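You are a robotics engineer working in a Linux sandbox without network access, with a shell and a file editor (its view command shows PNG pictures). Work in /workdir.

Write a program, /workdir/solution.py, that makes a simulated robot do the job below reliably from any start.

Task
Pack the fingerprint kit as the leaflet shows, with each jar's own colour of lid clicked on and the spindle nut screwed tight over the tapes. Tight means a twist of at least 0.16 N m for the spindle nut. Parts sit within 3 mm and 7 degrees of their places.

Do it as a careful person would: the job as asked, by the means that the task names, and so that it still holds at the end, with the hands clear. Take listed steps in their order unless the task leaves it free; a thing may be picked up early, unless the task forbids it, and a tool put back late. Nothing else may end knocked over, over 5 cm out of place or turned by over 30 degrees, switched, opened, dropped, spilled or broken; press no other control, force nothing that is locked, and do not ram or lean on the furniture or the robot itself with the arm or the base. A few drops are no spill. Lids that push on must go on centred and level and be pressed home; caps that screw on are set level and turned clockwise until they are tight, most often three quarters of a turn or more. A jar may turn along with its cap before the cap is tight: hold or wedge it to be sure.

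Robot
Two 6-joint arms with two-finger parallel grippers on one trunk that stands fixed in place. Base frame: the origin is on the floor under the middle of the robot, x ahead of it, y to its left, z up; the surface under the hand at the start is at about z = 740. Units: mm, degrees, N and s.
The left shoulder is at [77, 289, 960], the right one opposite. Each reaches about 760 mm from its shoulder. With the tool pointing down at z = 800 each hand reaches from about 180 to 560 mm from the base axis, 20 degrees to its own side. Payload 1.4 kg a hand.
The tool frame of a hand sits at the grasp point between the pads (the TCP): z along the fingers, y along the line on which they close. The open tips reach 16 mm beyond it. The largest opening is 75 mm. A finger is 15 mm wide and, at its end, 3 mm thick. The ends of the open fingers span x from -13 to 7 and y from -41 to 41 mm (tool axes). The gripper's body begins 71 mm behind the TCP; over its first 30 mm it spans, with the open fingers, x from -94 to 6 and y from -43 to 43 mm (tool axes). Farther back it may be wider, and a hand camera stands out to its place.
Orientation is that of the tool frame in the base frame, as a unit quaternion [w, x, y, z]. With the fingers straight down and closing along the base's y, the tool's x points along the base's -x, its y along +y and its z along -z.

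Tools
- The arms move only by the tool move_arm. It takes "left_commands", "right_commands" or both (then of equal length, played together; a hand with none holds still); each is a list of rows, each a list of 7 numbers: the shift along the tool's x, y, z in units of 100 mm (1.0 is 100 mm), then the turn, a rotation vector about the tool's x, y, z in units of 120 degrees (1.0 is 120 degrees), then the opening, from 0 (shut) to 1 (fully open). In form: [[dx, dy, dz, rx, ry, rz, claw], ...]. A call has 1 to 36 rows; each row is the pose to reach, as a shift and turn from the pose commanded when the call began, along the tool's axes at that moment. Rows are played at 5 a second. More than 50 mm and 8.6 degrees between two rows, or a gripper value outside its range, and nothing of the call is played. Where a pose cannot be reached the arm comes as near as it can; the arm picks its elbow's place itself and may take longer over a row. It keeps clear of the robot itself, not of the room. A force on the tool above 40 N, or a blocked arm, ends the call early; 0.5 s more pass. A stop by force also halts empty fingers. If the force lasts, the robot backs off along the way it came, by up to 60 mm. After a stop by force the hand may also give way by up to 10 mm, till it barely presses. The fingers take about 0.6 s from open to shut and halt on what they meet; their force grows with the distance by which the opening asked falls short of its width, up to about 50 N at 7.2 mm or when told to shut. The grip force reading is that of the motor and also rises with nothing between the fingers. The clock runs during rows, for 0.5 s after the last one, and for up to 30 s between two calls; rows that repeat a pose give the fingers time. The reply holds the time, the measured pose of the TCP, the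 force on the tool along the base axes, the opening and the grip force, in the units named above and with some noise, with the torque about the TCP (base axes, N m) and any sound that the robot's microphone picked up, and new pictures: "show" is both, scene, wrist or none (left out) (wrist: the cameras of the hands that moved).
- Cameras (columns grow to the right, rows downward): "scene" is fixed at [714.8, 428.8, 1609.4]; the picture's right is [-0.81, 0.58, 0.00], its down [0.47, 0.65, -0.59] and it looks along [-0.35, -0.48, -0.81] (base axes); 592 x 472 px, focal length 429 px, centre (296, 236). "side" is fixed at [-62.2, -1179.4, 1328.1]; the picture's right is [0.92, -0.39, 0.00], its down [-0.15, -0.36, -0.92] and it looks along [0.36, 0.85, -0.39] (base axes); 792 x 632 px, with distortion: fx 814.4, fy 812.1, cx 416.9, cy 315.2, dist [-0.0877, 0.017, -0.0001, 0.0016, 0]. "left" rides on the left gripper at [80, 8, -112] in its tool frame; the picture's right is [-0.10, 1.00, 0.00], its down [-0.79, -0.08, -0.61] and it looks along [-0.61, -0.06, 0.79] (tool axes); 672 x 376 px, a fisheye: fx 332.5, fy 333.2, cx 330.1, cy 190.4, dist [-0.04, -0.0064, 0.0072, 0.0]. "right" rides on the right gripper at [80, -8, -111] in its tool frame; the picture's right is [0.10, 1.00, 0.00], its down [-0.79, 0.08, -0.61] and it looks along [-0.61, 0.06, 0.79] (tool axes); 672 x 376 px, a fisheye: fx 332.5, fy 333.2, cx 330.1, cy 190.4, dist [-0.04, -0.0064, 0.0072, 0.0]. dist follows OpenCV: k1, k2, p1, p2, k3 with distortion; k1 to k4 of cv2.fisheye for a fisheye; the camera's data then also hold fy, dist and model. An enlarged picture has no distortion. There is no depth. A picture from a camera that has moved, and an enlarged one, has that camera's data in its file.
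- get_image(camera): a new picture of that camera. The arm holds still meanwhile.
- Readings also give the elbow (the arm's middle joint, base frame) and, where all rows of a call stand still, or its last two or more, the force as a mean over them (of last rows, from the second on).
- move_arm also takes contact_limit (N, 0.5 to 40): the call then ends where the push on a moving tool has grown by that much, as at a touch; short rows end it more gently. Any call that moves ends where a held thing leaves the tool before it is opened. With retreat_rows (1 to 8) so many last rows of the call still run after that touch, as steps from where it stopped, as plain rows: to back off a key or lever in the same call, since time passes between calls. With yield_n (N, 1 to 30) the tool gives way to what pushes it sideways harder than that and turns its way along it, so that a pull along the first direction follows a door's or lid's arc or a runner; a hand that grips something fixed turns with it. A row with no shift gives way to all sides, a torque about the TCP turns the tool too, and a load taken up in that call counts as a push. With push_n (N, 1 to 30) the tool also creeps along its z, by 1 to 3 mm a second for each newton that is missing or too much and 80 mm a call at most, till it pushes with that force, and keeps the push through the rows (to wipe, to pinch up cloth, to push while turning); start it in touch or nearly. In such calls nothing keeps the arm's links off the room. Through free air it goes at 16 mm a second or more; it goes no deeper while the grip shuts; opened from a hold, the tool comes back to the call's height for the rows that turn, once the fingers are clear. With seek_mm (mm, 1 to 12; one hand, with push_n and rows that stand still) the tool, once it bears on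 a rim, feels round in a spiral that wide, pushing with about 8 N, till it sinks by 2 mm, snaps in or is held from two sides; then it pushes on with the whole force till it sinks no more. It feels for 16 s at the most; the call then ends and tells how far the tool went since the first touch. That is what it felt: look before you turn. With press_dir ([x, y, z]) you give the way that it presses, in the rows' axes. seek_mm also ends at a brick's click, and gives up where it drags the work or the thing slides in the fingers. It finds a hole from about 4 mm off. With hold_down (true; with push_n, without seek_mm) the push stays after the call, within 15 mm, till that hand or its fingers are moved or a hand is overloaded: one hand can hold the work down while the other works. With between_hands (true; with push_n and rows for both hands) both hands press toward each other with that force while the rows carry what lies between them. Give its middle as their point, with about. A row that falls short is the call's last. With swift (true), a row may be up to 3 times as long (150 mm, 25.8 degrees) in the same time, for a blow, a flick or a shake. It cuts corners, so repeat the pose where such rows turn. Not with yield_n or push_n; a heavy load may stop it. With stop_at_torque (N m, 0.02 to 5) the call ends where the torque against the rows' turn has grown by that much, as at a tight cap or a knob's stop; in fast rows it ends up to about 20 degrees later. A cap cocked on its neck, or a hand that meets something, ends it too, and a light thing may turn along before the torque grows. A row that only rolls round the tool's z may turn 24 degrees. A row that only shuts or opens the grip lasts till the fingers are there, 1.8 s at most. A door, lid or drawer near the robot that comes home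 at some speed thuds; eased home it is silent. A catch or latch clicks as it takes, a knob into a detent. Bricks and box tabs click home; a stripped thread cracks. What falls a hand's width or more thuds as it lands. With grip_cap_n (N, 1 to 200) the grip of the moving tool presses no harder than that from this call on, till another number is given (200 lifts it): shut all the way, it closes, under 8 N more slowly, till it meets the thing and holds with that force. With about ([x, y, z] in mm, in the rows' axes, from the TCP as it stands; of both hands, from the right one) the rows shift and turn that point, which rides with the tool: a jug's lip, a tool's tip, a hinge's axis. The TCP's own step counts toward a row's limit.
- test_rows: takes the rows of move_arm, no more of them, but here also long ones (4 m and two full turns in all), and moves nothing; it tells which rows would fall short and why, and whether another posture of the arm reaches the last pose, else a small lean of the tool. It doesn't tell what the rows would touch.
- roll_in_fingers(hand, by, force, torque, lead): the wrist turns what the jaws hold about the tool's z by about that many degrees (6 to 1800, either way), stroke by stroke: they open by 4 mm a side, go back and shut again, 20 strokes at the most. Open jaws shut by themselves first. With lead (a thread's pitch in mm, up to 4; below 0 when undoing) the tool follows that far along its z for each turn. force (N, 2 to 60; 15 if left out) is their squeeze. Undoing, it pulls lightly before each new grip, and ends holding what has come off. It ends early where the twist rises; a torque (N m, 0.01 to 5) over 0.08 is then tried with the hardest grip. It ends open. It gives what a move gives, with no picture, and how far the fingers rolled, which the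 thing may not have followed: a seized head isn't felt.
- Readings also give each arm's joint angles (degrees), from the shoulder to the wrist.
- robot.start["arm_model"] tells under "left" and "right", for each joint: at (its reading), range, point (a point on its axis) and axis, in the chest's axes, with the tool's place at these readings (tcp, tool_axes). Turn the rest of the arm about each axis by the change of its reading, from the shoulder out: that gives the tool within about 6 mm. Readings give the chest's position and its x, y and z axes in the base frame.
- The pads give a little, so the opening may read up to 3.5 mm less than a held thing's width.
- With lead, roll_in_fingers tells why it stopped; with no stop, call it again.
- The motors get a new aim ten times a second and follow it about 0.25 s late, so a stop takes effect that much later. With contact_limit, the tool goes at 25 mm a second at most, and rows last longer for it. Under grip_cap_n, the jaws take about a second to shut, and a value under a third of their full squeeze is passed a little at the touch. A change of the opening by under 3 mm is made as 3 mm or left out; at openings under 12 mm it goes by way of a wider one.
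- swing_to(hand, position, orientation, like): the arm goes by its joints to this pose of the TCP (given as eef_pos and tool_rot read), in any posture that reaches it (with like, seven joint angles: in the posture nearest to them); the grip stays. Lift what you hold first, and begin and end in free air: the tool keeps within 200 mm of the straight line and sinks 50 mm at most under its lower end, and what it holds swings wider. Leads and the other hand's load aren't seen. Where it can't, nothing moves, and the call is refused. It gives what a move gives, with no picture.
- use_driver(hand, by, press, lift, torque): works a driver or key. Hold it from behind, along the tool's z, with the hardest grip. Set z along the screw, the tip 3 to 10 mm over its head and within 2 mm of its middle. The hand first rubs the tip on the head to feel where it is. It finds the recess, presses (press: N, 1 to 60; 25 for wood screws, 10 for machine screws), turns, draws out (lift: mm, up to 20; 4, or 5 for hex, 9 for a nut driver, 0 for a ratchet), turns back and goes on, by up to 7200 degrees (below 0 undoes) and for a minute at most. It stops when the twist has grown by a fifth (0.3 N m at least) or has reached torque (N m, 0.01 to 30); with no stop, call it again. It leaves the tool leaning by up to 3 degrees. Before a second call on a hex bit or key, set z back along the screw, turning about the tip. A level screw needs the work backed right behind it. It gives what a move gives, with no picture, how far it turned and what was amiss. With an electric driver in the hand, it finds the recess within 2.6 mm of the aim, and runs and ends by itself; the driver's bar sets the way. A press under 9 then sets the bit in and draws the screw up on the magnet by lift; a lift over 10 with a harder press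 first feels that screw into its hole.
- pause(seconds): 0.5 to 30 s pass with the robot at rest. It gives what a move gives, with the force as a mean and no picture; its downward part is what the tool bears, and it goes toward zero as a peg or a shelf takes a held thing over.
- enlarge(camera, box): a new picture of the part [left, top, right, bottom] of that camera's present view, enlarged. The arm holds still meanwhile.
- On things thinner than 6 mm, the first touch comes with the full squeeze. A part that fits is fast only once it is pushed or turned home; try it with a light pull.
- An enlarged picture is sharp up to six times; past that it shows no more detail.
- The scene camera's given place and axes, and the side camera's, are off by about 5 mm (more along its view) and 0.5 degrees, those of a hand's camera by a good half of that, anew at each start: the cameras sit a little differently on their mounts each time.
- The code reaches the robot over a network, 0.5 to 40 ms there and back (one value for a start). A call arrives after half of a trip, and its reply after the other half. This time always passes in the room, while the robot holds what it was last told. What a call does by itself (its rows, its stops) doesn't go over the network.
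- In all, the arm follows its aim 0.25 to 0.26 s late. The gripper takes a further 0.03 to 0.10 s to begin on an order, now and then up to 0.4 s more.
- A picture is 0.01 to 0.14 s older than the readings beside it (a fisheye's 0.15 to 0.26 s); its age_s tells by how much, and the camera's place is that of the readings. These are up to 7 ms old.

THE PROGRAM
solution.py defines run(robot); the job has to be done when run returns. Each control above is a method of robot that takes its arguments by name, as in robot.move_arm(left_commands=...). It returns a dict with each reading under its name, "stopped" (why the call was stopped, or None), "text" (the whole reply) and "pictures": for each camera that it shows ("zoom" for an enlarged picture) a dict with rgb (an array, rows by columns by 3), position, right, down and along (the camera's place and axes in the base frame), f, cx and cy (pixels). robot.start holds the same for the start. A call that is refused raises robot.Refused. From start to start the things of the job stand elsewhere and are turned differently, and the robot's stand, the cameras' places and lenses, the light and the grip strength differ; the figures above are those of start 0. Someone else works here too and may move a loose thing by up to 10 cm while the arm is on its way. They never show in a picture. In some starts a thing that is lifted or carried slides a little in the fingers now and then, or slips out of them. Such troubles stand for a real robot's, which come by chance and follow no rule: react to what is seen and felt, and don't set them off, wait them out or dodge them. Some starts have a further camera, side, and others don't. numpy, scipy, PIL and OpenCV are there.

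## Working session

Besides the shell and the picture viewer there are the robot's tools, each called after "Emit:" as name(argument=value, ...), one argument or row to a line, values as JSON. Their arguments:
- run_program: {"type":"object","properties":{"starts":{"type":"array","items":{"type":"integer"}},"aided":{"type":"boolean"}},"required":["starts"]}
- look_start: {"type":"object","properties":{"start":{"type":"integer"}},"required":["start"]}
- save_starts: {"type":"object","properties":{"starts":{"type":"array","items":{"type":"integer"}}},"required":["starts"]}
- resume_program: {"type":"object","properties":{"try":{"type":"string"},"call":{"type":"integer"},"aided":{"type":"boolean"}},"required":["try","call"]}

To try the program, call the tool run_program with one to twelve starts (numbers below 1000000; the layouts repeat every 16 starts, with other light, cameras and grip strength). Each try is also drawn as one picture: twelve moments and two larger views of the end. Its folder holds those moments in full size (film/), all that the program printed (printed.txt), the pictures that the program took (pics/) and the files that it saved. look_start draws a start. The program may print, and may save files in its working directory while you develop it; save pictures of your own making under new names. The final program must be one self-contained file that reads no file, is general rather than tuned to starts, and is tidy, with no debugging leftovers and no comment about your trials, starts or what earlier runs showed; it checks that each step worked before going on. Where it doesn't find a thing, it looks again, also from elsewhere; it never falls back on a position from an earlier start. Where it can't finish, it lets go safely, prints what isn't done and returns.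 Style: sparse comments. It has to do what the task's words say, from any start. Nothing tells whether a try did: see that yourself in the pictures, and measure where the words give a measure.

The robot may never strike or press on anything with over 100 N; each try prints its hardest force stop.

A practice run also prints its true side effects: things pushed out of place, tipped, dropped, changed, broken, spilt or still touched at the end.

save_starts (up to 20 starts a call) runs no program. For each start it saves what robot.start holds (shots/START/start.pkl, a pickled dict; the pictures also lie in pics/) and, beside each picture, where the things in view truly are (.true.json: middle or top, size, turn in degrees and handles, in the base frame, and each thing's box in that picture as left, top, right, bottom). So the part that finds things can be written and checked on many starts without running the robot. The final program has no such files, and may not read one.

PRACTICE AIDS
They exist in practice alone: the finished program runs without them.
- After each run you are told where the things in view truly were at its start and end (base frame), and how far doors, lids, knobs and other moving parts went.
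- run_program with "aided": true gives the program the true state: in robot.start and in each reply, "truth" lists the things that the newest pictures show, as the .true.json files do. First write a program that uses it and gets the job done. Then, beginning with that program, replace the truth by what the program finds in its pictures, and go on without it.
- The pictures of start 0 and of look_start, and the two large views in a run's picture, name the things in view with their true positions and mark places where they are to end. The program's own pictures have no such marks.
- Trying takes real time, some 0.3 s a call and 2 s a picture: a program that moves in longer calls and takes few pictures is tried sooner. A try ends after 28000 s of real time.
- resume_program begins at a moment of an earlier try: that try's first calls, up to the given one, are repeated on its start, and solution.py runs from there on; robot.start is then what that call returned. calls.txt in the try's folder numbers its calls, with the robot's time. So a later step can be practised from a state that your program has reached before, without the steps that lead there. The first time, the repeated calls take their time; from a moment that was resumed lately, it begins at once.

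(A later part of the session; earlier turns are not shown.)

```bash
cd /workdir && cat src/g_plan.py src/d_arm.py
```

```text
from f_survey import *
#MAIN


# ---------------------------------------------------------------- planning

PITCHES = np.r_[-30:30:5, 30:61:1.25]
SPARE = 12
Plan = namedtuple('Plan', 'cost arm grip grasp site')


def grasps(grip):
    """Tool poses in a part's frame, by pitch and heading."""
    headings = np.arange(0, 360, 12.0) if grip.heading is None else grip.heading + np.array([0.0, 180])
    turns = tool_pose(np.zeros(3), headings, PITCHES[:, None]) @ pose(-PAD)
    tips = moved(turns, np.insert(FINGER[:2], 1, 0, axis=1))
    return raised(turns, grip.tips - (tips[..., 2] - tips[..., 3]).min(-1))


def hover_height(part, grip):
    return 2 * part.middle[2] - grip.tips + 30


def heading_of(T):
    return np.degrees(np.arctan2(-T[0, 1], T[1, 1]))


def arc(side, start, end):
    """Tool poses that swing about the shoulder and keep what is held upright."""
    ends, leans = [], []
    for T in (start, end):
        x, y, _ = T[:3, 3] - shoulder(side)
        swing = np.degrees(np.arctan2(y, x))
        ends.append([swing, np.hypot(x, y), T[2, 3], swing + wrap(heading_of(T) - swing)])
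        leans.append(spin(Z, -heading_of(T)) @ pose(turn=T[:3, :3]))
    share = np.linspace(0, 1, 16)
    swing, radius, height, heading = np.linspace(*ends, len(share)).T
    position = shoulder(side) * [1, 1, 0] + np.c_[radius * np.cos(np.radians(swing)), radius * np.sin(np.radians(swing)), height]
    return pose(position) @ spin(Z, heading) @ leans[0] @ from_twist(np.outer(share, to_twist(inverse(leans[0]) @ leans[1])))


class Planner(Surveyor):
    venture = None  # the arm that travelled last, and its goal

    def obstacles(self, arm, *left_out):
        other = next(other for other in self.arms if other is not arm)
        hand = moved(forward(other.side, PARKED), hand_spheres(other.side, OPEN))
        low, high = hand[:, :3].min(0) - 20, hand[:, :3].max(0) + 20
        groups = [(pose(), FURNITURE.solids), (pose(), Shape().solid((low + high) / 2, (high - low) / 2).solids)]
        return groups + [(thing.pose, thing.shape.solids) for thing in self.things(*left_out)]

    def gaps(self, arm, poses, spheres, obstacles):
        """How far the spheres that ride on the tool, and those of the limbs, are from the obstacles."""
        spheres = np.concatenate([moved(poses, spheres), limb_spheres(arm.side, backward(arm.side, poses))], -2)
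        return obstacles.distance(spheres[..., :3], 80) - spheres[..., 3], norm(spheres[..., :3] - poses[..., None, :3, 3], axis=-1)

    def rate(self, arm, poses, opening, lift, groups, margin=0):
        """The cost of lowering the hand to each of these poses; infinite where it can't be done."""
        flat = poses.reshape(-1, 4, 4)
        q, above, cost = arm.solve(flat), arm.solve(raised(flat, lift)), np.full(len(flat), np.inf)
        leeway = np.minimum(arm.leeway(q) - 0.5, arm.leeway(above))
        usable, heights = leeway > 0, np.r_[np.linspace(0, lift, 4), lift + 25, lift + 50]
        q, elbow, stack = q[usable], np.minimum(q, above)[usable, 2], raised(flat[usable][:, None], heights)
        if usable.any():
            gaps, far = self.gaps(arm, stack, hand_spheres(arm.side, opening), Solids(groups))
            room = (gaps / (1.5 + 0.05 * far)).min(1)
            strain = (np.maximum(60 - elbow, 0) / 14) ** 2 + (np.maximum(11 - slack(q), 0) / 3) ** 2 + ((q[:, 4] - 90) / 25) ** 2
            strain += (q[:, 5] / 120) ** 2 + (lean_of(flat[usable] @ DOWN) / 30) ** 2 + 10 * np.maximum(margin - leeway[usable], 0)
            for T in arm.snags:
                strain += 8 * np.exp(-((to_twist(inverse(T) @ flat[usable]) / np.repeat([120, 25], 3)) ** 2).sum(1))
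            want = np.maximum(2.5 - room, 0)
            cost[usable] = np.where(room.min(1) > -0.15, strain + 3 * want.max(1) ** 2 + 10 * want.mean(1), np.inf)
        return cost.reshape(poses.shape[:-2])

    def rate_grasps(self, part, T, lift, second_grip=4):
        """For each arm and grip, the costs of taking or leaving the part at this pose, by pitch and heading."""
        costs = {}
        for arm in self.arms:
            for grip in part.kind.grips:
                palm = moved(grasps(grip), HAND)
                fits = (Solids([(pose(), part.shape.solids)]).distance(palm[..., :3]) - palm[..., 3]).min(-1) > 3
                in_view = arm.picture.holds(arm.picture.project(apply(inverse(grasps(grip) @ arm.eye), -10 * Z[None])[..., 0, :]))
                height = max(lift, hover_height(part, grip))
                cost = self.rate(arm, T @ grasps(grip), grip.width + SPARE, height, self.obstacles(arm, part), margin=2.5)
                costs[arm, grip] = np.where(fits, cost + second_grip * part.kind.grips.index(grip) + 3 * ~in_view, np.inf)
        return costs

    def plan(self, part):
        """The best way to take a part to its seat, or else to a free site from which it can be taken there."""
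        def join(first, second, extra=0, site=None):
            totals = {key: first[key] + second[key].min(1, keepdims=True) + extra for key in first}
            arm, grip = key = min(totals, key=lambda key: totals[key].min())
            return Plan(totals[key].min(), arm, grip, grasps(grip).reshape(-1, 4, 4)[totals[key].argmin()], site)

        source = self.rate_grasps(part, part.pose, 0)
        seat = self.rate_grasps(part, self.seat(part), part.kind.entry + 25, 20 if part.kind is NUTS else 6)
        best = join(source, seat)
        log('direct', best.cost)  #DBG
        if best.cost > 20 and not part.is_slim:
            for site in self.free_sites(part):
                relay = self.rate_grasps(part, site, 0)
                best = min(best, join(source, relay, join(relay, seat).cost + 8, site), key=lambda plan: plan.cost)
        if not np.isfinite(best.cost):
            raise Failure('no grip reaches it')
        log('plan', part.name, best.cost, best.arm.name, best.grip, 'pitch', np.degrees(np.arcsin(-best.grasp[2, 0])), 'heading', heading_of(part.pose @ best.grasp), 'site', None if best.site is None else best.site[:2, 3], 'q', best.arm.solve(part.pose @ best.grasp))  #DBG
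        return best

    def plan_strokes(self, nut):
        """The grasp from which the hand turns the nut farthest with ease, and that angle."""
        options = []
        for (arm, grip), costs in self.rate_grasps(nut, nut.pose, 0).items():
            for count in range(1, 17):
                costs = np.maximum(costs, np.roll(costs, 1, axis=1))
                grasp = grasps(grip).reshape(-1, 4, 4)[costs.argmin()]
                options.append((Plan(costs.min() + 200 / count, arm, grip, grasp, None), 12.0 * count))
        plan, sweep = min(options, key=lambda option: option[0].cost)
        log('strokes', plan.cost, plan.arm.name, 'pitch', np.degrees(np.arcsin(-plan.grasp[2, 0])), 'heading', heading_of(nut.pose @ plan.grasp), sweep)  #DBG
        if not np.isfinite(plan.cost):
            raise Failure('no grip can turn it')
        return plan, sweep

    def free_sites(self, part):
        solids = Solids([(pose(), FURNITURE.solids[1:])] + [(thing.pose, thing.shape.solids) for thing in self.things(part)])
        room = solids.distance(self.tabletop + 20 * Z, 100)
        reach = np.max([norm(self.tabletop[:, :2] - shoulder(side)[:2], axis=1) for side in (1, -1)], 0)
        merit, sites = np.where(room > 50, room - np.maximum(reach, 450) / 3, -np.inf), []
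        while len(sites) < 8 and np.isfinite(merit).any():
            sites.append(self.tabletop[merit.argmax()])
            merit[norm(self.tabletop - sites[-1], axis=1) < 70] = -np.inf
        return pose(np.reshape(sites, (-1, 3)))

    def travel(self, arm, goal, opening=None):
        """Takes the tool up, across and down to a pose, clear of everything."""
        arm.sync()
        start, load, self.venture = arm.pose, arm.load, (arm, goal)
        spheres = hand_spheres(arm.side, max(arm.width, opening or 0))
        if load:
            spheres = np.vstack([spheres, moved(load.local(self.belief.mean), load.shape.spheres)])
        obstacles, options = Solids(self.obstacles(arm, load)), []
        lowest, tilts = min(start[2, 3], goal[2, 3]), [0] if load and load.kind is JARS else [0, 20]
        cramped = lambda T: T[0, 3] < 230 and T[2, 3] < 880
        detours = [0, 100] if cramped(start) or cramped(goal) else [0]
        for detour, tilt, height, radius in grid(detours, tilts, np.arange(lowest, 1120, 25), (800, 540, 440, 360, 280)):
            tops = []
            for T in (start, goal):
                out = (T[:3, 3] - shoulder(arm.side)) * [1, 1, 0]
                shift = max(height - T[2, 3], 0) * Z - unit(out) * max(norm(out) - radius, 0) + detour * cramped(T) * X
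                tops.append(pose(shift) @ T @ spin(-Y, tilt))
            legs = [arc(arm.side, a, b) for a, b in zip([start, *tops], [*tops, goal])]
            paths = [arm.solve(leg[1:]) for leg in legs]
            leeway = arm.leeway(np.vstack(paths)).min() - min(0, arm.leeway(arm.q)) + 1
            if leeway > 0:
                gaps = self.gaps(arm, np.array(legs), spheres, obstacles)[0]
                wanted = np.minimum(20, np.array([gaps[0, 0], np.full(gaps.shape[-1], 99), gaps[2, -1]])[:, None] - 2)
                least = np.minimum(wanted, 0.3 * wanted) - 1
                room = min(((gaps - least) / (wanted - least)).min(), leeway)
                speeds = np.clip(gaps.min((1, 2)) / 30, 0.45, 0.8 if load else 1)
                steps = [(path, speed) for path, speed, leg in zip(paths, speeds, legs) if norm(leg[0] - leg[-1]) > 0.01]
                options += [(min(room, 1) - height / 1500, steps)] * int(room >= 0)
                if room >= 0: options[-1] += (detour, tilt, height, radius, room, speeds)  #DBG
                if room >= 1:
                    break
        if not options:
            self.dump(arm.name, goal, opening)  #DBG
            raise Failure('the way there is blocked')
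        paths, speeds = zip(*max(options, key=lambda option: option[0])[1])
        log('  travel', arm.name, goal[:3, 3], 'via', *max(options, key=lambda option: option[0])[2:])  #DBG
        if arm.follow(*paths, speeds=speeds, opening=opening, hold=2):
            raise Failure('the arm was stopped on its way')

    def park(self, arm):
        if self.leaflet.known and arm.pose[2, 3] < 925:
            self.travel(arm, arm.locate(self.belief.mean, PARKED))
        super().park(arm)
from c2_detect import *
#MAIN


# ---------------------------------------------------------------- the arms

FRICTION = np.array([0.04, 0.3, 0.15, 0.55, 0.4, 0.45])
STIFFNESS = np.array([5.2, 6.1, 4.5, 0.38, 0.18, 0.16])
BACKLASH = np.array([0.137, 0.055, 0.015, 0.08, 0.04, 0.04])
SAG = np.array([0, 0.035, 0.045, 0.3, 0.6, 0])
WANDER = np.array([0.05, 0.06, 0.06, 0.09, 0.09, 0.09])
FOOTING = np.array([0, 0, -3, 0, -1.0, 0])
PARKED = np.array([-35, -35, 115, 70, 90, 0], float)
OPEN = 75.0
PAD = np.array([-0.5, 0, 11])
BODY = Solids([(pose(), FURNITURE.solids[1:])])
FINGER = np.array([  # spheres: x, z, radius
    (5, 14.5, 1.5), (-0.5, 14.5, 1.5), (-6, 10, 2), (5, 8, 2), (-12, 4, 2.3), (4.5, 1, 2.5), (-4, 2, 2.5), (-19, -3, 2.8),
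    (4, -7, 3.2), (-8, -8, 3), (-25, -11, 3.5), (3.5, -15, 4), (-10, -17, 4), (-33, -21, 5), (2, -24, 5.5), (-15, -27, 6),
    (-42, -31, 7), (0, -35, 8), (-20, -38, 8.5), (-55, -42, 8), (-3, -48, 11), (-25, -52, 11), (-48, -52, 10), (-68, -49, 9),
    (-86, -51, 9)])
HAND = np.vstack([grid(range(-84, 0, 20), (-33, -11, 11, 33), [-70], [11]), grid([-44], [0], (-100, -130, -160), [30]),
                  (-85, 0, -95, 18), grid(range(0, 70, 15), [0], [-120], [9]),
                  moved(pose((85, 0, -115)) @ spin(Y, -37), grid(*[(-5.5, 5.5)] * 3, [9]))])
LIMBS = {1: grid([0], [0], range(135, 270, 65), [42]), 2: np.c_[between((0, 0, 30), (245, 0, 60), 5), np.full(5, 36)],
         3: np.array([(0, 0, 0, 38), (50, 0, -74, 38), (78, 0, -74, 34)])}


def reachable(q):
    if not np.isfinite(q).all():
        raise Failure('a pose is out of reach')
    return q


def strides(side, path):
    """How many rows each step of a path takes at full pace."""
    poses = forward(side, path)
    steps = to_twist(inverse(poses[:-1]) @ poses[1:])
    return np.maximum(norm(steps[:, :3], axis=1) / 44, norm(steps[:, 3:], axis=1) / 7.2)


def limb_spheres(side, q):
    frames = links(side, q)
    return np.concatenate([moved(frames[i], spheres) for i, spheres in LIMBS.items()], -2)


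def hand_spheres(side, opening):
    x, z, radius = FINGER.T
    hand = HAND + np.outer(HAND[:, 0] >= 0, [0, 8 * side, 0, 0])
    return np.vstack([np.c_[x, sign * (opening / 2 + radius), z, radius] for sign in (1, -1)] + [hand])


class Arm:
    """Moves one arm, and learns how its true pose differs from what its motors read."""

    def __init__(self, robot, belief, name):
        self.robot, self.belief, self.name, self.side = robot, belief, name, SIDES[name]
        self.errors = belief.add(np.r_[0.8, 0.7, 0.7, 3.5, 3, 3, 0.02 + BACKLASH / 4, 0.03 + SAG / 4])
        self.wander = belief.add(WANDER)
        self.base = belief.add([13, 7, 4, 0.3, 0.5, 0.5])
        self.mount = belief.add([3, 3, 3, 0.3, 0.3, 0.3])
        self.leads = np.array([-FRICTION, FRICTION])
        self.play, self.q, self.opening, self.load, self.heard = np.zeros(6), None, OPEN, None, ''
        self.snags = []  # tool poses near which something went wrong
        self.read(robot.start)
        self.command = forward(self.side, self.q)
        self.picture = Picture(robot.start['pictures'][name])
        self.eye = inverse(self.command) @ self.picture.nominal

    def read(self, reply, path=()):
        get = lambda key: np.array(reply[f'{self.name}_{key}'])
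        q = get('joint angles')[[0, 1, 3, 4, 5, 6]]
        T, turn = forward(self.side, q), Rotation.from_quat(np.roll(get('tool_rot'), -1))
        miss = np.r_[get('eef_pos') - T[:3, 3], (turn * Rotation.from_matrix(T[:3, :3].T)).as_rotvec(degrees=True)]
        rates = jacobian(self.side, q) * np.repeat([np.pi / 180, 1], 3)[:, None]
        q = q + np.linalg.solve(rates.T @ rates + np.eye(6), rates.T @ miss)
        if self.q is not None:
            steps = np.diff(np.vstack([self.q, *path, q]), axis=0)
            for step in steps:
                self.play = self.play_after(step)
            self.belief.fade(self.wander, np.exp(-abs(steps).sum(0) / 10 - abs(steps).sum() / 100), WANDER)
        self.q, self.width = q, float(get('gripper_width'))
        self.force, self.torque = get('force'), get('ft_torque')
        self.heard += str(reply.get('heard') or '')
        self.clock = reply['clock']  #DBG

    def play_after(self, step):
        return np.clip(self.play + step / 0.15, -1, 1)

    def offsets(self, x, q):
        """True joint angles less their readings: zero errors, play, sag, and a foot shift that fades at full stretch."""
        *frames, tool = links(self.side, q)
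        reach = np.hypot(*np.moveaxis(np.array(frames + [tool])[..., :2, 3] - shoulder(self.side)[:2], -1, 0))
        hand = (reach[4] + reach[6]) / 2
        weight = np.stack([0 * hand, 11 * reach[2] + 9 * reach[3] + 13 * hand - 33 * reach[1],
                           9 * (reach[3] - reach[2]) + 13 * (hand - reach[2]), 12 * (hand - reach[3]),
                           700 * np.cos(np.radians(q[..., 4])), 0 * hand], -1) / 1000
        zero, play, sag = np.split(x[..., self.errors], 3, -1)
        nudge = pose(shoulder(self.side)) @ from_twist(0.01 * (FOOTING + x[..., self.base])) @ pose(-shoulder(self.side))
        shift = 100 * (backward(self.side, nudge @ tool) - q)
        shift *= 8.6 / np.maximum(abs(shift).max(-1, keepdims=True), 8.6)
        return zero + (play - BACKLASH) * self.play_after(q - self.q) + (sag + SAG) * weight + shift + x[..., self.wander]

    def locate(self, x, q=None):
        q = self.q if q is None else q
        return forward(self.side, q + self.offsets(x, q))

    def camera(self, x, picture):
        return self.locate(x) @ self.eye @ from_twist(x[..., self.mount])

    @property
    def pose(self):
        return self.locate(self.belief.mean)

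    def solids(self, whole=True):
        """What hides things from a camera; the hand's own sees only the fingers."""
        groups = [(self.pose, finger_shape(self.width).solids)]
        if whole:
            limbs = limb_spheres(self.side, backward(self.side, self.pose))
            spheres = np.vstack([limbs, moved(self.pose, hand_spheres(self.side, 0)[-17:])])
            groups.append((pose(), np.c_[spheres[:, [0, 1, 2, 3, 3, 3]], np.ones(len(spheres))]))
        return groups

    def solve(self, T):
        """The readings at which the tool truly has these poses."""
        q = true = backward(self.side, T)
        for _ in range(7):
            q = true - self.offsets(self.belief.mean, q)
        return q

    def leeway(self, q):
        """Room to the joint limits and to the robot's body; the robot enforces both on its readings."""
        spheres = moved(forward(self.side, q), hand_spheres(self.side, 90))
        spheres[..., -8:, 3] += 13  # the camera
        return np.minimum(slack(q), (BODY.distance(spheres[..., :3], 60) - spheres[..., 3]).min(-1) - 4)

    def send(self, path, opening=None, hold=0, **options):
        """Plays one row for each set of joint angles; returns why the arm stopped short, if it did."""
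        self.opening = self.opening if opening is None else float(np.clip(opening, 0, OPEN))
        path = reachable(np.vstack([self.aim, path] + [path[-1]] * hold))
        counts = (strides(self.side, path) / 1.11).astype(int) + 2
        path = np.vstack([np.linspace(a, b, count)[1:] for a, b, count in zip(path, path[1:], counts)])
        for part in np.array_split(path, (len(path) + 35) // 36):
            poses = forward(self.side, part)
            steps = to_twist(inverse(self.command) @ poses) / np.repeat([100, 120], 3)
            rows = np.c_[steps, np.full(len(part), self.opening / OPEN)]
            reply = self.robot.move_arm(**{f'{self.name}_commands': rows.tolist()}, **options)
            extra = {k: v for k, v in reply.items() if v and not k.startswith(('left', 'right', 'chest', 'clock', 'pictures', 'text', 'truth'))}; lines = [l for l in reply['text'].split('\n') if not l.startswith(('left_', 'right_', 'chest', 'clock')) and 'joints allow' not in l]  #DBG
            if extra or lines: log('    REPLY', extra, lines)  #DBG
            if reply['stopped'] or 'out of reach' in reply['text']:
                self.read(reply)
                self.command = forward(self.side, self.q)
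                return reply['stopped'] or 'out of reach'
            self.read(reply, part[:-hold - 3])
            self.command = poses[-1]
        return ''

    @property
    def aim(self):
        return backward(self.side, self.command)

    def sync(self):
        """Gives the last command anew, since a stop of either arm shifts the commands of both."""
        position, turn = self.command[:3, 3], np.roll(Rotation.from_matrix(self.command[:3, :3]).as_quat(), 1)
        with suppress(self.robot.Refused):
            self.read(self.robot.swing_to(hand=self.name, position=position.tolist(), orientation=turn.tolist(),
                                          like=np.insert(self.aim, 2, 0).tolist()))
            return  #DBG
        log('    SYNC REFUSED')  #DBG

    def follow(self, *legs, speeds=(1.0,), **options):
        """Runs through legs of joint angles, easing in and out, and leading each joint by its friction at the end."""
        rows = self.aim[None]
        for leg, speed in zip(legs, speeds):
            path = reachable(np.vstack([rows[-1], leg]))
            path = np.vstack([np.linspace(a, b, 8, endpoint=False) for a, b in zip(path, path[1:])] + [path[-1]])
            clock = np.r_[0, np.cumsum(strides(self.side, path) / speed + 1e-6)]
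            moments = easing(int(clock[-1]) + 3) * clock[-1]
            rows = np.vstack([rows, np.array([np.interp(moments, clock, joint) for joint in path.T]).T])
        rows[-1] += self.lead(rows[-1] - rows[-3])
        return self.send(rows[1:], **options)

    def slide(self, T, point=np.zeros(3), step=12, hold=2, **options):
        """A straight move that brings a point of the tool to its place; wrist joints that are nearly right stay put."""
        start, goal = self.pose, reachable(self.solve(T))
        still = abs(goal - self.q) < [0, 0, 0, 0, 0.6, 0.6]
        near = self.locate(self.belief.mean, np.where(still, self.q, goal))
        way = to_twist(inverse(start) @ pose(locus(T, point) - locus(near, point)) @ near)
        count = int(max(norm(way[:3]), 5 * norm(way[3:])) / step) + 3
        path = self.solve(start @ from_twist(np.outer(easing(count), way)))
        self.goal = np.where(still, self.q, path[-1])
        return self.send(path + np.where(still, self.aim - path[-1], self.lead(path[-1] - self.q)), hold=hold, **options)

    def lead(self, change):
        share = np.clip(change / 0.06, -1, 1)
        return self.leads.mean(0) + share * (self.leads[1] - self.leads[0]) / 2

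    def lower(self, T, point=np.zeros(3), tolerance=np.inf):
        """Comes down to a pose in free air, anew if it lands too far aside, and learns how far the joints trail."""
        for attempt in range(5):
            if attempt:
                self.slide(raised(T, 8), point, hold=0)
                self.sync()
            start = self.q
            stopped = self.slide(T, point)
            miss = locus(self.pose, point) - locus(T, point)
            if stopped or miss[2] > 8:
                log('    BLOCKED', miss)  #DBG
                raise Failure('the arm was stopped on its way down')
            for j in np.flatnonzero((abs(self.goal - start) > 0.4) & (miss[2] < 1.8)):
                self.leads[int(self.goal[j] > start[j]), j] += 0.25 * np.clip(self.goal[j] - self.q[j], -0.6, 0.6)
            log('    lower', miss, 'dq', self.goal - start, 'err', self.goal - self.q)  #DBG
            if norm(miss * [1, 1, 0.4]) < tolerance + 0.2 * attempt:
                return
        if norm(miss) > 4:
            raise Failure('the hand does not get to its place')

    def bear(self, force=np.zeros(3), torque=np.zeros(3), point=np.zeros(3), rows=1, **options):
        """Aims each joint beyond its reading by as much as gives this force and torque at a point of the tool."""
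        rates = jacobian(self.side, backward(self.side, self.pose))
        effort = rates.T @ np.r_[force / 1000, torque + np.cross(self.pose[:3, :3] @ point, force) / 1000]
        return self.send(np.linspace(self.aim, self.q + effort / STIFFNESS, rows + 1)[1:], **options)

    def rise(self, height):
        """Goes straight up, as far as the arm reaches."""
        poses = raised(self.pose, np.arange(height, 0, -5))
        usable = self.leeway(self.solve(poses)) > min(0, self.leeway(self.q)) - 1
        if usable.any():
            self.slide(poses[usable.argmax()])

    def creep(self, rows, force, **options):
        """Goes down by up to 3 mm a row, or till it bears on something. Rows that stand still don't scatter the aim."""
        self.send(self.aim[None], hold=rows - 1, push_n=force, press_dir=(-self.command[2, :3]).tolist(), **options)
        self.command = forward(self.side, self.q)

    def twist(self, poses, torque):
        """Turns through the poses; returns whether the torque ended that early."""
        path = self.solve(poses)
        return 'torque' in self.send(path + self.lead(path[-1] - path[-2]), hold=1, stop_at_torque=torque)

    def squeeze(self, force):
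        self.send(self.aim[None], 0, hold=2, grip_cap_n=force)

    def open(self, opening):
        self.send(self.aim[None], opening, hold=2)
```

```bash
cd /workdir && cat src/b_shapes.py src/c1_track.py src/c2_detect.py
```

```text
from a_geom import *
#MAIN


# ---------------------------------------------------------------- shapes

class Shape:
    """Edges for fitting to pictures, and upright boxes and cylinders for occlusion and collision."""

    def __init__(self):
        self.edges = np.zeros((0, 3, 3))  # point, tangent, direction towards the darker side (or zero)
        self.rods = np.zeros((0, 11))     # point on the axis, axis, free side (or zero), radius, taper
        self.solids = np.zeros((0, 7))    # centre, half sizes, round or not
        self.cores = np.zeros((0, 7))

    def line(self, a, b, spacing=4, dark=(0, 0, 0)):
        points = between(a, b, int(norm(np.subtract(b, a)) / spacing) + 1)
        rows = np.stack(np.broadcast_arrays(points, unit(np.subtract(b, a, dtype=float)), dark), 1)
        self.edges = np.vstack([self.edges, rows])
        return self

    def ring(self, radius, z, at=(0, 0), dark=False):
        out = circle(int(12 + 1.4 * radius))
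        rows = np.stack([radius * out + [*at, z], np.cross(Z, out), -out * dark], 1)
        self.edges = np.vstack([self.edges, rows])
        return self

    def rod(self, a, b, r0, r1, free=(0, 0, 0), count=0):
        length = norm(np.subtract(b, a))
        ends = [[*end, *np.subtract(b, a) / length, *free, radius, (r1 - r0) / length] for end, radius in ((a, r0), (b, r1))]
        self.rods = np.vstack([self.rods, between(*ends, count or int(length / 3) + 1)])
        return self

    def rim(self, radius, z, bevel):
        out = circle(int(12 + 1.4 * radius))
        rows = np.c_[(radius - bevel) * out + (z - bevel) * Z, np.cross(Z, out), unit(out + Z), 0 * out[:, :2] + [bevel, 0]]
        self.rods = np.vstack([self.rods, rows])
        return self

    def solid(self, centre, half, is_round=False, core=None):
        self.solids = np.vstack([self.solids, [*centre, *half, is_round]])
        if core is not None:
            self.cores = np.vstack([self.cores, [*centre, *np.subtract(core, 0.3), is_round]])
        return self

    def lathe(self, profile, rings, at=(0, 0)):
        for (r0, z0), (r1, z1) in zip(profile, profile[1:]):
            if z1 - z0 > 3:
                self.rod((*at, z0), (*at, z1), r0, r1)
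            if z1 > z0:
                wide, slim, half = max(r0, r1), min(r0, r1), (z1 - z0) / 2
                self.solid((*at, z0 + half), (wide, wide, half), True, (slim, slim, half + 0.25))
        for radius, z in rings:
            self.ring(radius, z, at)
        return self

    def box(self, low, high, bevel=0.0, spacing=4):
        low, high = np.add(low, bevel), np.subtract(high, bevel)
        corners = grid(*zip(low, high))
        for i, j in grid(range(8), range(8)).astype(int):
            if i < j and (corners[i] != corners[j]).sum() == 1:
                step = 2 * unit(corners[j] - corners[i])
                if bevel:
                    free = unit(np.sign((corners[i] + corners[j] - low - high).round(3)))
                    self.rod(corners[i] + step / 2, corners[j] - step / 2, bevel, bevel, free, 20)
                else:
                    self.line(corners[i] + step, corners[j] - step, spacing)
        half = (high - low) / 2
        return self.solid(low + half, half + bevel, core=half + 0.7 * bevel)

    @property
    def spheres(self):
        return np.vstack([np.pad(self.edges[::3, 0], ((0, 0), (0, 1))), self.rods[::3, [0, 1, 2, 9]]])

    def outline(self, eye):
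        centre, axis, free, radius, taper = np.hsplit(self.rods, [3, 6, 9, 10])
        along = ((eye - centre) * axis).sum(1, keepdims=True)
        across = eye - centre - along * axis
        cosine = (radius + taper * along) / np.maximum(norm(across, axis=1, keepdims=True), 1e-6)
        rows, ridge = [self.edges], (free[:, 2] > 0) & (radius[:, 0] < 1.5) & ((across * free)[:, :2].sum(1) > 0)
        for sign in (1, -1):
            out = cosine * unit(across) + sign * np.sqrt(np.maximum(1 - cosine ** 2, 0)) * np.cross(axis, unit(across))
            exists = (abs(cosine[:, 0]) < 1) & (((out - 0.7 * free) * free).sum(1) >= 0)
            rows.append(np.stack([centre + radius * out, axis + taper * out, 0 * out], 1)[exists])
            ridge &= ~exists
        rows = np.vstack(rows + [np.stack([centre + radius * Z, axis, 0 * free], 1)[ridge]])
        return rows[~Solids([(pose(), self.cores)]).hide(eye, rows[:, 0])]


class Solids:
    def __init__(self, groups):
        groups = [(T, rows) for T, rows in groups if len(rows)]
        self.frames = np.vstack([np.zeros((0, 4, 4))] + [T @ pose(rows[:, :3]) for T, rows in groups])
        rows = np.vstack([np.zeros((0, 7))] + [rows for _, rows in groups])
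        self.half, self.is_round = rows[:, 3:6], rows[:, 6] > 0

    def hide(self, eye, points, margin=0.0):
        """Which points lie behind or inside a solid."""
        frames = inverse(self.frames)
        start = apply(frames, np.atleast_2d(eye))
        way = apply(frames, points) - start + 1e-9
        half = (self.half + [margin, margin, 0])[:, None]
        t0, t1 = (-half - start) / way, (half - start) / way
        near, far = np.minimum(t0, t1).max(-1), np.maximum(t0, t1).min(-1)
        a, b = (way[..., :2] ** 2).sum(-1), (way * start)[..., :2].sum(-1)
        root = np.sqrt(np.maximum(b * b - a * ((start[..., :2] ** 2).sum(-1) - half[..., 0] ** 2), 0))
        near = np.where(self.is_round[:, None], np.maximum(near, (-b - root) / a), near)
        far = np.where(self.is_round[:, None], np.minimum(far, (-b + root) / a), far)
        return ((near < far) & (near < 1) & (far > 0)).any(0)

    def distance(self, points, limit=60.0):
        flat = points.reshape(-1, 3)
        best = np.full(len(flat), float(limit))
        for T, half, is_round in zip(self.frames, self.half, self.is_round):
            near = np.flatnonzero((abs(flat - T[:3, 3]) < abs(T[:3, :3]) @ half + limit).all(1))
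            local = abs((flat[near] - T[:3, 3]) @ T[:3, :3])
            if is_round:
                local[:, 0], local[:, 1] = np.hypot(local[:, 0], local[:, 1]), -1e3
            gap = local - half
            best[near] = np.minimum(best[near], norm(np.maximum(gap, 0), axis=1) + np.minimum(gap.max(1), 0))
        return best.reshape(points.shape[:-1])


def caddy_shape():
    shape = Shape().box((-170, -80, TABLE - DECK), (170, 80, 0), spacing=7)
    shape.edges = shape.edges[shape.edges[:, 0, 2] > TABLE - DECK + 1]
    for x, radius in ((-140, 6.75), (-98, 6.75), (-56, 6.75), (-5, 12.75), (53, 19.75)):
        shape.ring(radius, 0, (x, 42), dark=True)
    shape.ring(27, 0, (-125, -40), dark=True).ring(27, 0, (-60, -40)).ring(27, 0, (5, -40))
    shape.ring(22.8, 0, (-60, -40), dark=True)
    for x, sign in grid((66, 104, 142), (1, -1)):
        shape.line((x + sign * 8.75, -67, 0), (x + sign * 8.75, -13, 0), dark=-sign * X)
        shape.line((x - 7, sign * 28.75 - 40, 0), (x + 7, sign * 28.75 - 40, 0), dark=-sign * Y)
    return shape.lathe([(12, 0), (12, 47), (9, 50), (3, 50), (3, 61.3), (2.3, 62)], [(12, 47), (9, 50), (2.3, 62)], (125, 40))


def finger_shape(opening):
    outer = [(6.5, 2.5, 13.3), (6.9, 3.6, 5.9), (6.7, 5.2, -3.2), (7.1, 6.8, -13), (7.7, 8.9, -19.5), (7.8, 12.5, -28.4),
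             (8.2, 19.7, -46.4)]
    inner = [(-1.8, 0, 15.8), (-4.7, -0.2, 14.8), (-12.3, -0.2, 7), (-17.7, -0.1, 0.9), (-27, 0.4, -9.6), (-41.3, 1.4, -25.7)]
    slices = [(-8, 3, 11, 16), (-15, 4, 4, 11), (-24, 5.5, -6, 4), (-37, 9, -20, -6), (-55, 16, -38, -20), (-94, 23, -71, -38)]
    shape = Shape().solid((-42, 0, -86), (52, 45, 15))
    for sign in (1, -1):
        for line in (outer, inner) if opening > 30 else (outer,):
            points = np.add(line, opening / 2 * Y) * [1, sign, 1]
                shape.line(a, b, 2.5)
        for back, thick, low, high in slices:
            centre = ((back + 7.5) / 2, sign * (opening + thick) / 2, (low + high) / 2)
            shape.solid(centre, ((7.5 - back) / 2, thick / 2, (high - low) / 2))
    return shape


CADDY = caddy_shape()
JAR = Shape().lathe([(21, 0), (21, 36), (18, 36), (18, 45), (17, 46)], [(21, 1.5), (21, 23), (21, 35.7), (18, 45), (15.9, 46)])
LID = Shape().lathe([(22.4, 0), (22.4, 13), (21, 15)], [(22.4, 0)]).rim(21.9, 15, 1)
CARD = Shape().box((-8, -28, 0), (8, 28, 66), bevel=2.2)
INK = Shape().box((-8, -27.6, 0), (8, 27.6, 66), bevel=2.2)
TAPE = Shape().lathe([(27, 0), (27, 24)], [(27, 0), (27, 24), (14.7, 24), (12.9, 24)])
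NUT = Shape().lathe([(18, 0), (18, 16), (16, 18)], [(18, 0)]).rim(17.2, 18, 1.2)
TORCH = Shape().lathe([(11.9, 0), (11.9, 62), (14.4, 68), (14.4, 86)], [(11.9, 1), (14.4, 86), (12, 86)])
LOUPE = Shape().lathe([(19, 0), (19, 26), (16, 29), (16, 44)], [(19, 1.4), (19, 26), (16, 44), (12.9, 44)])
BRUSH = Shape().lathe([(6, 0), (6, 82), (6.5, 82), (6.5, 98), (7, 98), (9.5, 113), (12, 128), (12, 128.2), (8, 134)],
                      [(6, 1), (6.5, 82), (7, 98), (12, 128), (8, 134)])
WAND = Shape().lathe([(6, 0), (6, 82), (7.9, 82), (7.9, 101), (7, 102)], [(6, 1), (7.9, 82), (7, 102)])
BRUSH_RACK = Shape().box((-80, -25, 0), (80, 25, 26))
CARD_RACK = Shape().box((-75, -40, 0), (75, 40, 20))
LEAFLET = Shape().box((0, -109, 0), (2, 311, 300), spacing=12).box((-0.2, -73, 11), (0, 73, 80), spacing=7)
LEAFLET.solid((60, 101, 150), (58, 200, 150))
FURNITURE = Shape().solid((500, 0, TABLE - 50), (600, 1500, 50)).solid((40, 0, 830), (120, 430, 30))
FURNITURE.solid((0, 0, 1200), (45, 45, 400), True)
FURNITURE.solid((60, 300, 920), (50, 50, 70), True).solid((60, -300, 920), (50, 50, 70), True)
from b_shapes import *
#MAIN


# ---------------------------------------------------------------- fitting shapes to pictures

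STEP = 1e-3
NUDGES = from_twist(np.vstack([np.zeros(6), STEP * np.eye(6)]))


def image_edges(picture, T, rows):
    """Pixels of the edge points and their normals, which point to the darker side where that is known."""
    points = rows[:, 0]
    pixels, ahead, aside = picture.project(apply(T, np.stack([points, points + 0.1 * rows[:, 1], points + 0.1 * rows[:, 2]])))
    normals = unit(ahead - pixels)[:, ::-1] * [-1, 1]
    return pixels, np.where(((aside - pixels) * normals).sum(1, keepdims=True) < 0, -normals, normals)


def pixel_rates(picture, T, points):
    pixels = picture.project(apply(T @ NUDGES, points))
    return np.moveaxis(pixels[1:] - pixels[0], 0, -1) / STEP


def contrast(before, after, darkens):
    step = before - after
    size = np.where(darkens, np.maximum(step.mean(-1), 0), norm(step, axis=-1) / 1.7)
    return size, ((before + after).mean(-1) / 2 + 0.03) ** -0.6


def find_edges(picture, pixels, normals, darkens, reach):
    """Offsets along the normals to the likeliest edges, and how strong those are."""
    offsets = np.arange(-np.ceil(reach) - 1.5, np.ceil(reach) + 1.6, 0.5)
    line = pixels[:, None] + normals[:, None] * offsets[:, None]
    aside = 1.5 * (normals[:, None, ::-1] * [-1, 1])
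    values = sample(picture.linear, np.stack([line - aside, line, line + aside])).mean(0)
    size, gain = contrast(values[:, :-4], values[:, 4:], darkens[:, None])
    offsets = offsets[3:-3]
    peak = (size[:, 1:-1] >= size[:, 2:]) & (size[:, 1:-1] > size[:, :-2])
    strength = np.where(peak, (size * gain)[:, 1:-1], 0)
    j = (np.sqrt(strength) * np.exp(-(offsets / reach) ** 2)).argmax(1)
    i = np.arange(len(j))
    a, b, c = size[i, j], size[i, j + 1], size[i, j + 2]
    return offsets[j] + np.clip(0.25 * (a - c) / np.minimum(a - 2 * b + c, -1e-9), -0.5, 0.5), strength[i, j]


def best_shift(picture, pixels, normals, darkens, spread):
    """The shift in the picture, within the given covariance, that lays most edge points on edges."""
    reach = np.minimum(3.5 * np.sqrt(np.diag(spread)), 200) + 1
    step = max(1.0, np.sqrt(reach.prod()) / 14)
    shift, score = np.zeros(2), 0
    image = picture.linear if step < 2.5 else cv2.GaussianBlur(picture.linear, (0, 0), step / 2.5)
    for step, reach, image in ((step, reach, image), (max(1.0, step / 3), np.full(2, step), picture.linear)):
        shifts = shift + grid(*[step * np.arange(-n, n + 1) for n in (reach / step).astype(int)])
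        spots = pixels + shifts[:, None]
        size, gain = contrast(*sample(image, np.stack([spots - step * normals, spots + step * normals])), darkens)
        scores = (np.minimum(size * gain, 0.35) / 0.35 * picture.holds(spots)).mean(1)
        scores -= 0.006 * (shifts @ np.linalg.inv(spread + np.eye(2)) * shifts).sum(1)
        shift, score = shifts[scores.argmax()], scores.max()
    return shift, score


class Fit:
    """The pose of a shape in a picture, starting from a guess with a known covariance in the shape's frame."""

    FAINT, SWELL = 0.05, 0.2

    def __init__(self, picture, shape, guess, spread, others):
        self.picture, self.shape, self.guess, self.others = picture, shape, guess, others
        self.spread = spread + 1e-8 * np.eye(6)
        self.pose, self.count, self.share, self.surprise, self.length, self.score = guess, 0, 0.0, 0.0, 0.0, 0.0
        rows = self.visible(guess)
        self.size = len(rows)
        if len(rows) >= 12:
            self.refine(self.search(rows[::len(rows) // 120 + 1]))

    def visible(self, T):
        rows = self.shape.outline(inverse(T)[:3, 3])
        points = apply(T, rows[:, 0])
        keep = self.picture.holds(self.picture.project(points)) & (points[:, 2] > 20)
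        return rows[keep][~self.others.hide(np.zeros(3), points[keep], 1.5)]

    def search(self, rows):
        rates = pixel_rates(self.picture, self.guess, rows[:, 0])
        mean_rate = rates.mean(0)
        shift_spread = mean_rate @ self.spread @ mean_rate.T
        gain = self.spread @ mean_rate.T @ np.linalg.inv(shift_spread + 0.01 * np.eye(2))
        rest = self.spread - gain @ mean_rate @ self.spread
        warp = np.sqrt(np.einsum('nai,ij,naj', rates, rest, rates) / len(rows))
        count = int(min(40, warp ** 2 / 2)) + 1
        draws = np.random.default_rng(0).multivariate_normal(np.zeros(6), rest, count, check_valid='ignore')
        draws[0] = 0
        found = []
        for draw in draws:
            edges = image_edges(self.picture, self.guess @ from_twist(draw), rows)
            shift, score = best_shift(self.picture, *edges, rows[:, 2].any(1), shift_spread)
            found.append((score, draw, edges[0] + shift))
        _, state, target = max(found, key=lambda item: item[0])
        for _ in range(2):
            state = state + gain @ (target - image_edges(self.picture, self.guess @ from_twist(state), rows)[0]).mean(0)
        self.reach = np.clip(2 + 1.5 * warp, 3, 12)
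        return state

    def refine(self, state):
        """Besides the pose, it allows for an outline that looks a little too wide or too slim all round."""
        prior = np.linalg.inv(np.pad(self.spread, (0, 1)) + np.diag([0] * 6 + [self.SWELL ** 2]))
        for reach in np.geomspace(self.reach, 2, 3 + int(self.reach / 3)):
            T = self.guess @ from_twist(state)
            rows = self.visible(T)
            if len(rows) < 12:
                return
            pixels, normals = image_edges(self.picture, T, rows)
            offsets, strength = find_edges(self.picture, pixels, normals, rows[:, 2].any(1), reach)
            rates = np.einsum('na,nai->ni', normals, pixel_rates(self.picture, T, rows[:, 0]))
            noise = np.hypot(0.25, 0.1 * norm(rates[:, :3], axis=1))
            trust = np.clip(strength / self.FAINT - 0.7, 0, 1) * min(1, 40 / len(rows)) / noise ** 2
            rates = np.c_[rates, np.sign(((pixels - pixels.mean(0)) * normals).sum(1))]
            step = np.zeros(7)
            for scale in (reach / 2, reach / 3, reach / 4, reach / 4):
                weights = trust / (1 + ((offsets - rates @ step) / np.maximum(scale, 1.3 * noise)) ** 2) ** 1.5
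                normal = rates.T @ (weights[:, None] * rates)
                step = np.linalg.solve(normal + prior, rates.T @ (weights * offsets) - prior[:, :6] @ state)
            state = to_twist(from_twist(state) @ from_twist(step[:6]))
        misses = offsets - rates @ step
        self.information = (normal - np.outer(normal[6], normal[6]) / (normal + prior)[6, 6])[:6, :6]
        self.pose, self.pull = self.guess @ from_twist(state), rates.T[:6] @ (weights * misses)
        hits, gaps = (abs(misses) < 2.5 * noise) & (strength > self.FAINT), pixels[:, None] - pixels
        self.rows, self.hits = rows, hits  #DBG
        lengths = 1 / np.exp(-(gaps ** 2).sum(-1) / 144 - (gaps * normals).sum(-1) ** 2 / 2.25).sum(1)  # each line counts once
        self.count, self.share, self.length, self.score = hits.sum(), hits.mean(), lengths.sum(), lengths @ (hits - 0.4)
        self.surprise = np.sqrt(state @ prior[:6, :6] @ state)

    def merit(self, rival):
        return min(rival.size, 30) / 0.6 * self.score / max(self.length, rival.length, 1e-6) - self.surprise ** 2 / 2


class Belief:
    """One Gaussian over the errors of the arms and cameras and the poses of all things."""

    def __init__(self):
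        self.mean, self.cov = np.zeros(0), np.zeros((0, 0))

    def add(self, sigma):
        block = slice(len(self.mean), len(self.mean) + len(sigma))
        self.mean, self.cov = np.pad(self.mean, (0, len(sigma))), np.pad(self.cov, (0, len(sigma)))
        self.fade(block, 0, sigma)
        return block

    def fade(self, block, keep, sigma):
        keep = np.broadcast_to(keep, len(sigma))
        self.mean[block] *= keep
        self.cov[block] *= keep[:, None]
        self.cov[:, block] *= keep
        self.cov[block, block] += np.diag((1 - keep ** 2) * np.square(sigma))

    def loosen(self, block, sigma):
        self.cov[block, block] += np.diag(np.square(sigma))

    def linearise(self, function, origin=None):
        poses = function(self.mean + np.vstack([0 * self.mean, STEP * np.eye(len(self.mean))]))
        twists = to_twist(inverse(poses[0] if origin is None else origin) @ poses)
        return poses[0], twists[0], (twists[1:] - twists[0]).T / STEP

    def predict(self, function):
        T, _, rates = self.linearise(function)
        return T, rates @ self.cov @ rates.T

    def update(self, function, seen, information, pull=np.zeros(6)):
        start = self.mean
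        for _ in range(5):
            _, miss, rates = self.linearise(function, seen)
            gain = self.cov @ rates.T @ np.linalg.inv(np.eye(6) + information @ rates @ self.cov @ rates.T)
            before, self.mean = self.mean, start + gain @ (pull - information @ (miss + rates @ (start - self.mean)))
            if abs(rates @ (self.mean - before)).max() < 0.5:
                break
        self.cov = self.cov - gain @ information @ rates @ self.cov
        self.cov = (self.cov + self.cov.T) / 2
from c1_track import *
#MAIN


# ---------------------------------------------------------------- finding things by colour

WOOD, GLARE, GREEN, BLACK, WHITE, RED, ORANGE, BLUE, PURPLE, YELLOW, BRASS, HIDDEN = range(12)
COLOURS = np.array([  # warmth, magenta and brightness against the table's, then their spreads
    (0.02, -0.02, -0.05, 0.11, 0.05, 0.45), (-0.16, 0.01, 0.45, 0.07, 0.04, 0.3), (-0.35, -0.115, 0.3, 0.08, 0.035, 0.35),
    (-0.36, 0.02, -0.7, 0.1, 0.06, 0.5), (-0.34, -0.01, 0.7, 0.08, 0.035, 0.35), (0.5, 0.7, -0.4, 0.25, 0.2, 0.55),
    (0.56, 0.08, -0.45, 0.17, 0.09, 0.45), (-0.85, 0.04, -0.15, 0.15, 0.07, 0.4), (-0.4, 0.8, -0.9, 0.2, 0.28, 0.4),
    (0.04, -0.22, 0.6, 0.09, 0.05, 0.22), (0.35, -0.33, -0.15, 0.25, 0.1, 0.5)], np.float32)
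OPPONENTS = np.array([(0.707, 0, -0.707), (0.707, -1.414, 0.707), (0.333, 0.333, 0.333)], np.float32).T
WORK_LOW, WORK_HIGH = np.array([170, -620]), np.array([800, 600])


class View:
    """A picture taken from a known place, as a map of colour names."""

    def __init__(self, picture, place, robot_solids):
        self.picture, self.eye, self.to_camera = picture, place[:3, 3], inverse(place)
        shades = np.log(cv2.GaussianBlur(picture.rgb.astype(np.float32), (0, 0), 0.8) + 6) @ OPPONENTS
        shades -= self.table_shade(shades)
        cost = [(((shades - mean) / spread) ** 2).sum(-1) + 2 * np.log(spread.prod()) for mean, spread in COLOURS.reshape(-1, 2, 3)]
        self.names = np.pad(np.argmin(cost, 0).astype(np.uint8)[1:-1, 1:-1], 1, constant_values=HIDDEN)
        self.cover(robot_solids)

    def cover(self, solids):
        for T, half in zip(solids.frames, solids.half):
            cuts = np.linspace(-1, 1, int(half[1] / 50) + 2)
            for span in zip(cuts, cuts[1:]):
                corners = apply(self.to_camera @ T, grid((-1, 0, 1), span, (-1, 0, 1)) * (half + 4))
                if corners[:, 2].max() > 20:
                    hull = cv2.convexHull(self.picture.project(corners[corners[:, 2] > 0]).round().astype(np.int32))
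                    cv2.fillConvexPoly(self.names, hull, HIDDEN)

    def table_shade(self, shades):
        pixels = self.picture.project(apply(self.to_camera, grid(range(200, 800, 6), range(-500, 550, 6), [TABLE])))
        found = sample(shades, np.vstack([pixels[self.picture.holds(pixels)], self.picture.centre]))
        shade = np.array([0.4, -0.02, 0])
        for _ in range(4):
            weights = np.exp(-(((found - shade)[:, :2] / [0.1, 0.06]) ** 2).sum(1)) + 1e-9
            shade = weights @ found / weights.sum()
        return shade.astype(np.float32)

    def colours(self, points):
        local = apply(self.to_camera, points)
        u, v = np.moveaxis(np.clip(self.picture.project(local).round(), 0, self.picture.size - 1).astype(int), -1, 0)
        names = np.where(local[..., 2] > 20, self.names[v, u], HIDDEN)
        return names, (names != HIDDEN) * np.minimum(1, self.picture.focal[0] / norm(local, axis=-1)) ** 2


class Patch:
    """The part of a thing that has one colour, as an upright box or cylinder."""

    def __init__(self, colour, half, bottom, top, is_round=True):
        self.colour, self.centre, self.half = colour, (bottom + top) / 2 * Z, np.array([*half, (top - bottom) / 2])
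        self.body = Solids([(pose(), Shape().solid(self.centre, self.half, is_round).solids)])
        self.step = np.clip(np.median(self.half) / 3, 4, 16)
        lattice = np.outer(np.arange(100), 1.22074 ** -np.arange(1, 4)) % 1
        self.points = self.centre + (2 * lattice - 1) * (self.half + 2.5 * self.step)

    def match(self, views, poses):
        """How much more of the patch's outline has its colour than of what lies around it."""
        points, sums = apply(poses, self.points), np.zeros((2, 2, len(poses)))
        for view in views:
            names, weights = view.colours(points)
            if weights.any():
                eyes = np.repeat(apply(inverse(poses), view.eye[None]), len(self.points), 1)
                inside = self.body.hide(eyes.reshape(-1, 3), (3 * self.points - 2 * eyes).reshape(-1, 3)).reshape(names.shape)
                weights = weights * np.array([inside, ~inside])
                sums += [(weights * (names == self.colour)).sum(-1), weights.sum(-1)]
        return sums[0, 0] / (sums[1, 0] + 6) - (sums[0, 1] + 6) / (sums[1, 1] + 12)

    def spots(self, views, height, low, high, taken):
        xs, ys = np.arange(low[0], high[0], self.step), np.arange(low[1], high[1], self.step)
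        spots, total, weight = grid(xs, ys, [height]), 0, 0.1
        for names, weights in (view.colours(spots) for view in views):
            total, weight = total + weights * (names == self.colour), weight + weights
        share = (total / weight).reshape(len(xs), len(ys))
        peaks = cv2.blur(share, (3, 3)) - cv2.blur(share, (int(4 * self.half.max() / self.step) | 1,) * 2)
        order = np.argsort(-np.where(taken.distance(spots, 5) > 3, peaks.ravel(), -1))
        return spots[order[:250]]

    def search(self, views, rest, yaws, low, high, taken):
        """The likeliest poses, each the resting pose turned and shifted on the level, with their scores."""
        centre = apply(rest, self.centre[None])[0]
        spots = self.spots(views, centre[2], low, high, taken)[::1 + len(yaws) // 4]
        place = lambda rows: pose(rows[:, :3]) @ spin(Z, rows[:, 3]) @ pose(-centre) @ rest
        rows = np.array([(*spot, yaw) for spot in spots for yaw in yaws])
        scores, found = self.match(views, place(rows)), []
        while len(rows) and len(found) < 4:
            best = rows[scores.argmax()]
            apart = norm(rows[:, :2] - best[:2], axis=1) > 6 * self.step
            rows, scores = rows[apart], scores[apart]
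            moves = grid(*[(-self.step, 0, self.step)] * 2, [0], (-6, 0, 6) if len(yaws) > 1 else [0])
            for scale in (1, 1, 0.5, 0.25):
                near = self.match(views, place(best + scale * moves))
                best = best + scale * moves[near.argmax()]
            found.append((near.max() * (best[0] > WORK_LOW[0]), place(best[None])[0]))
        return sorted(found, key=lambda item: -item[0])
```

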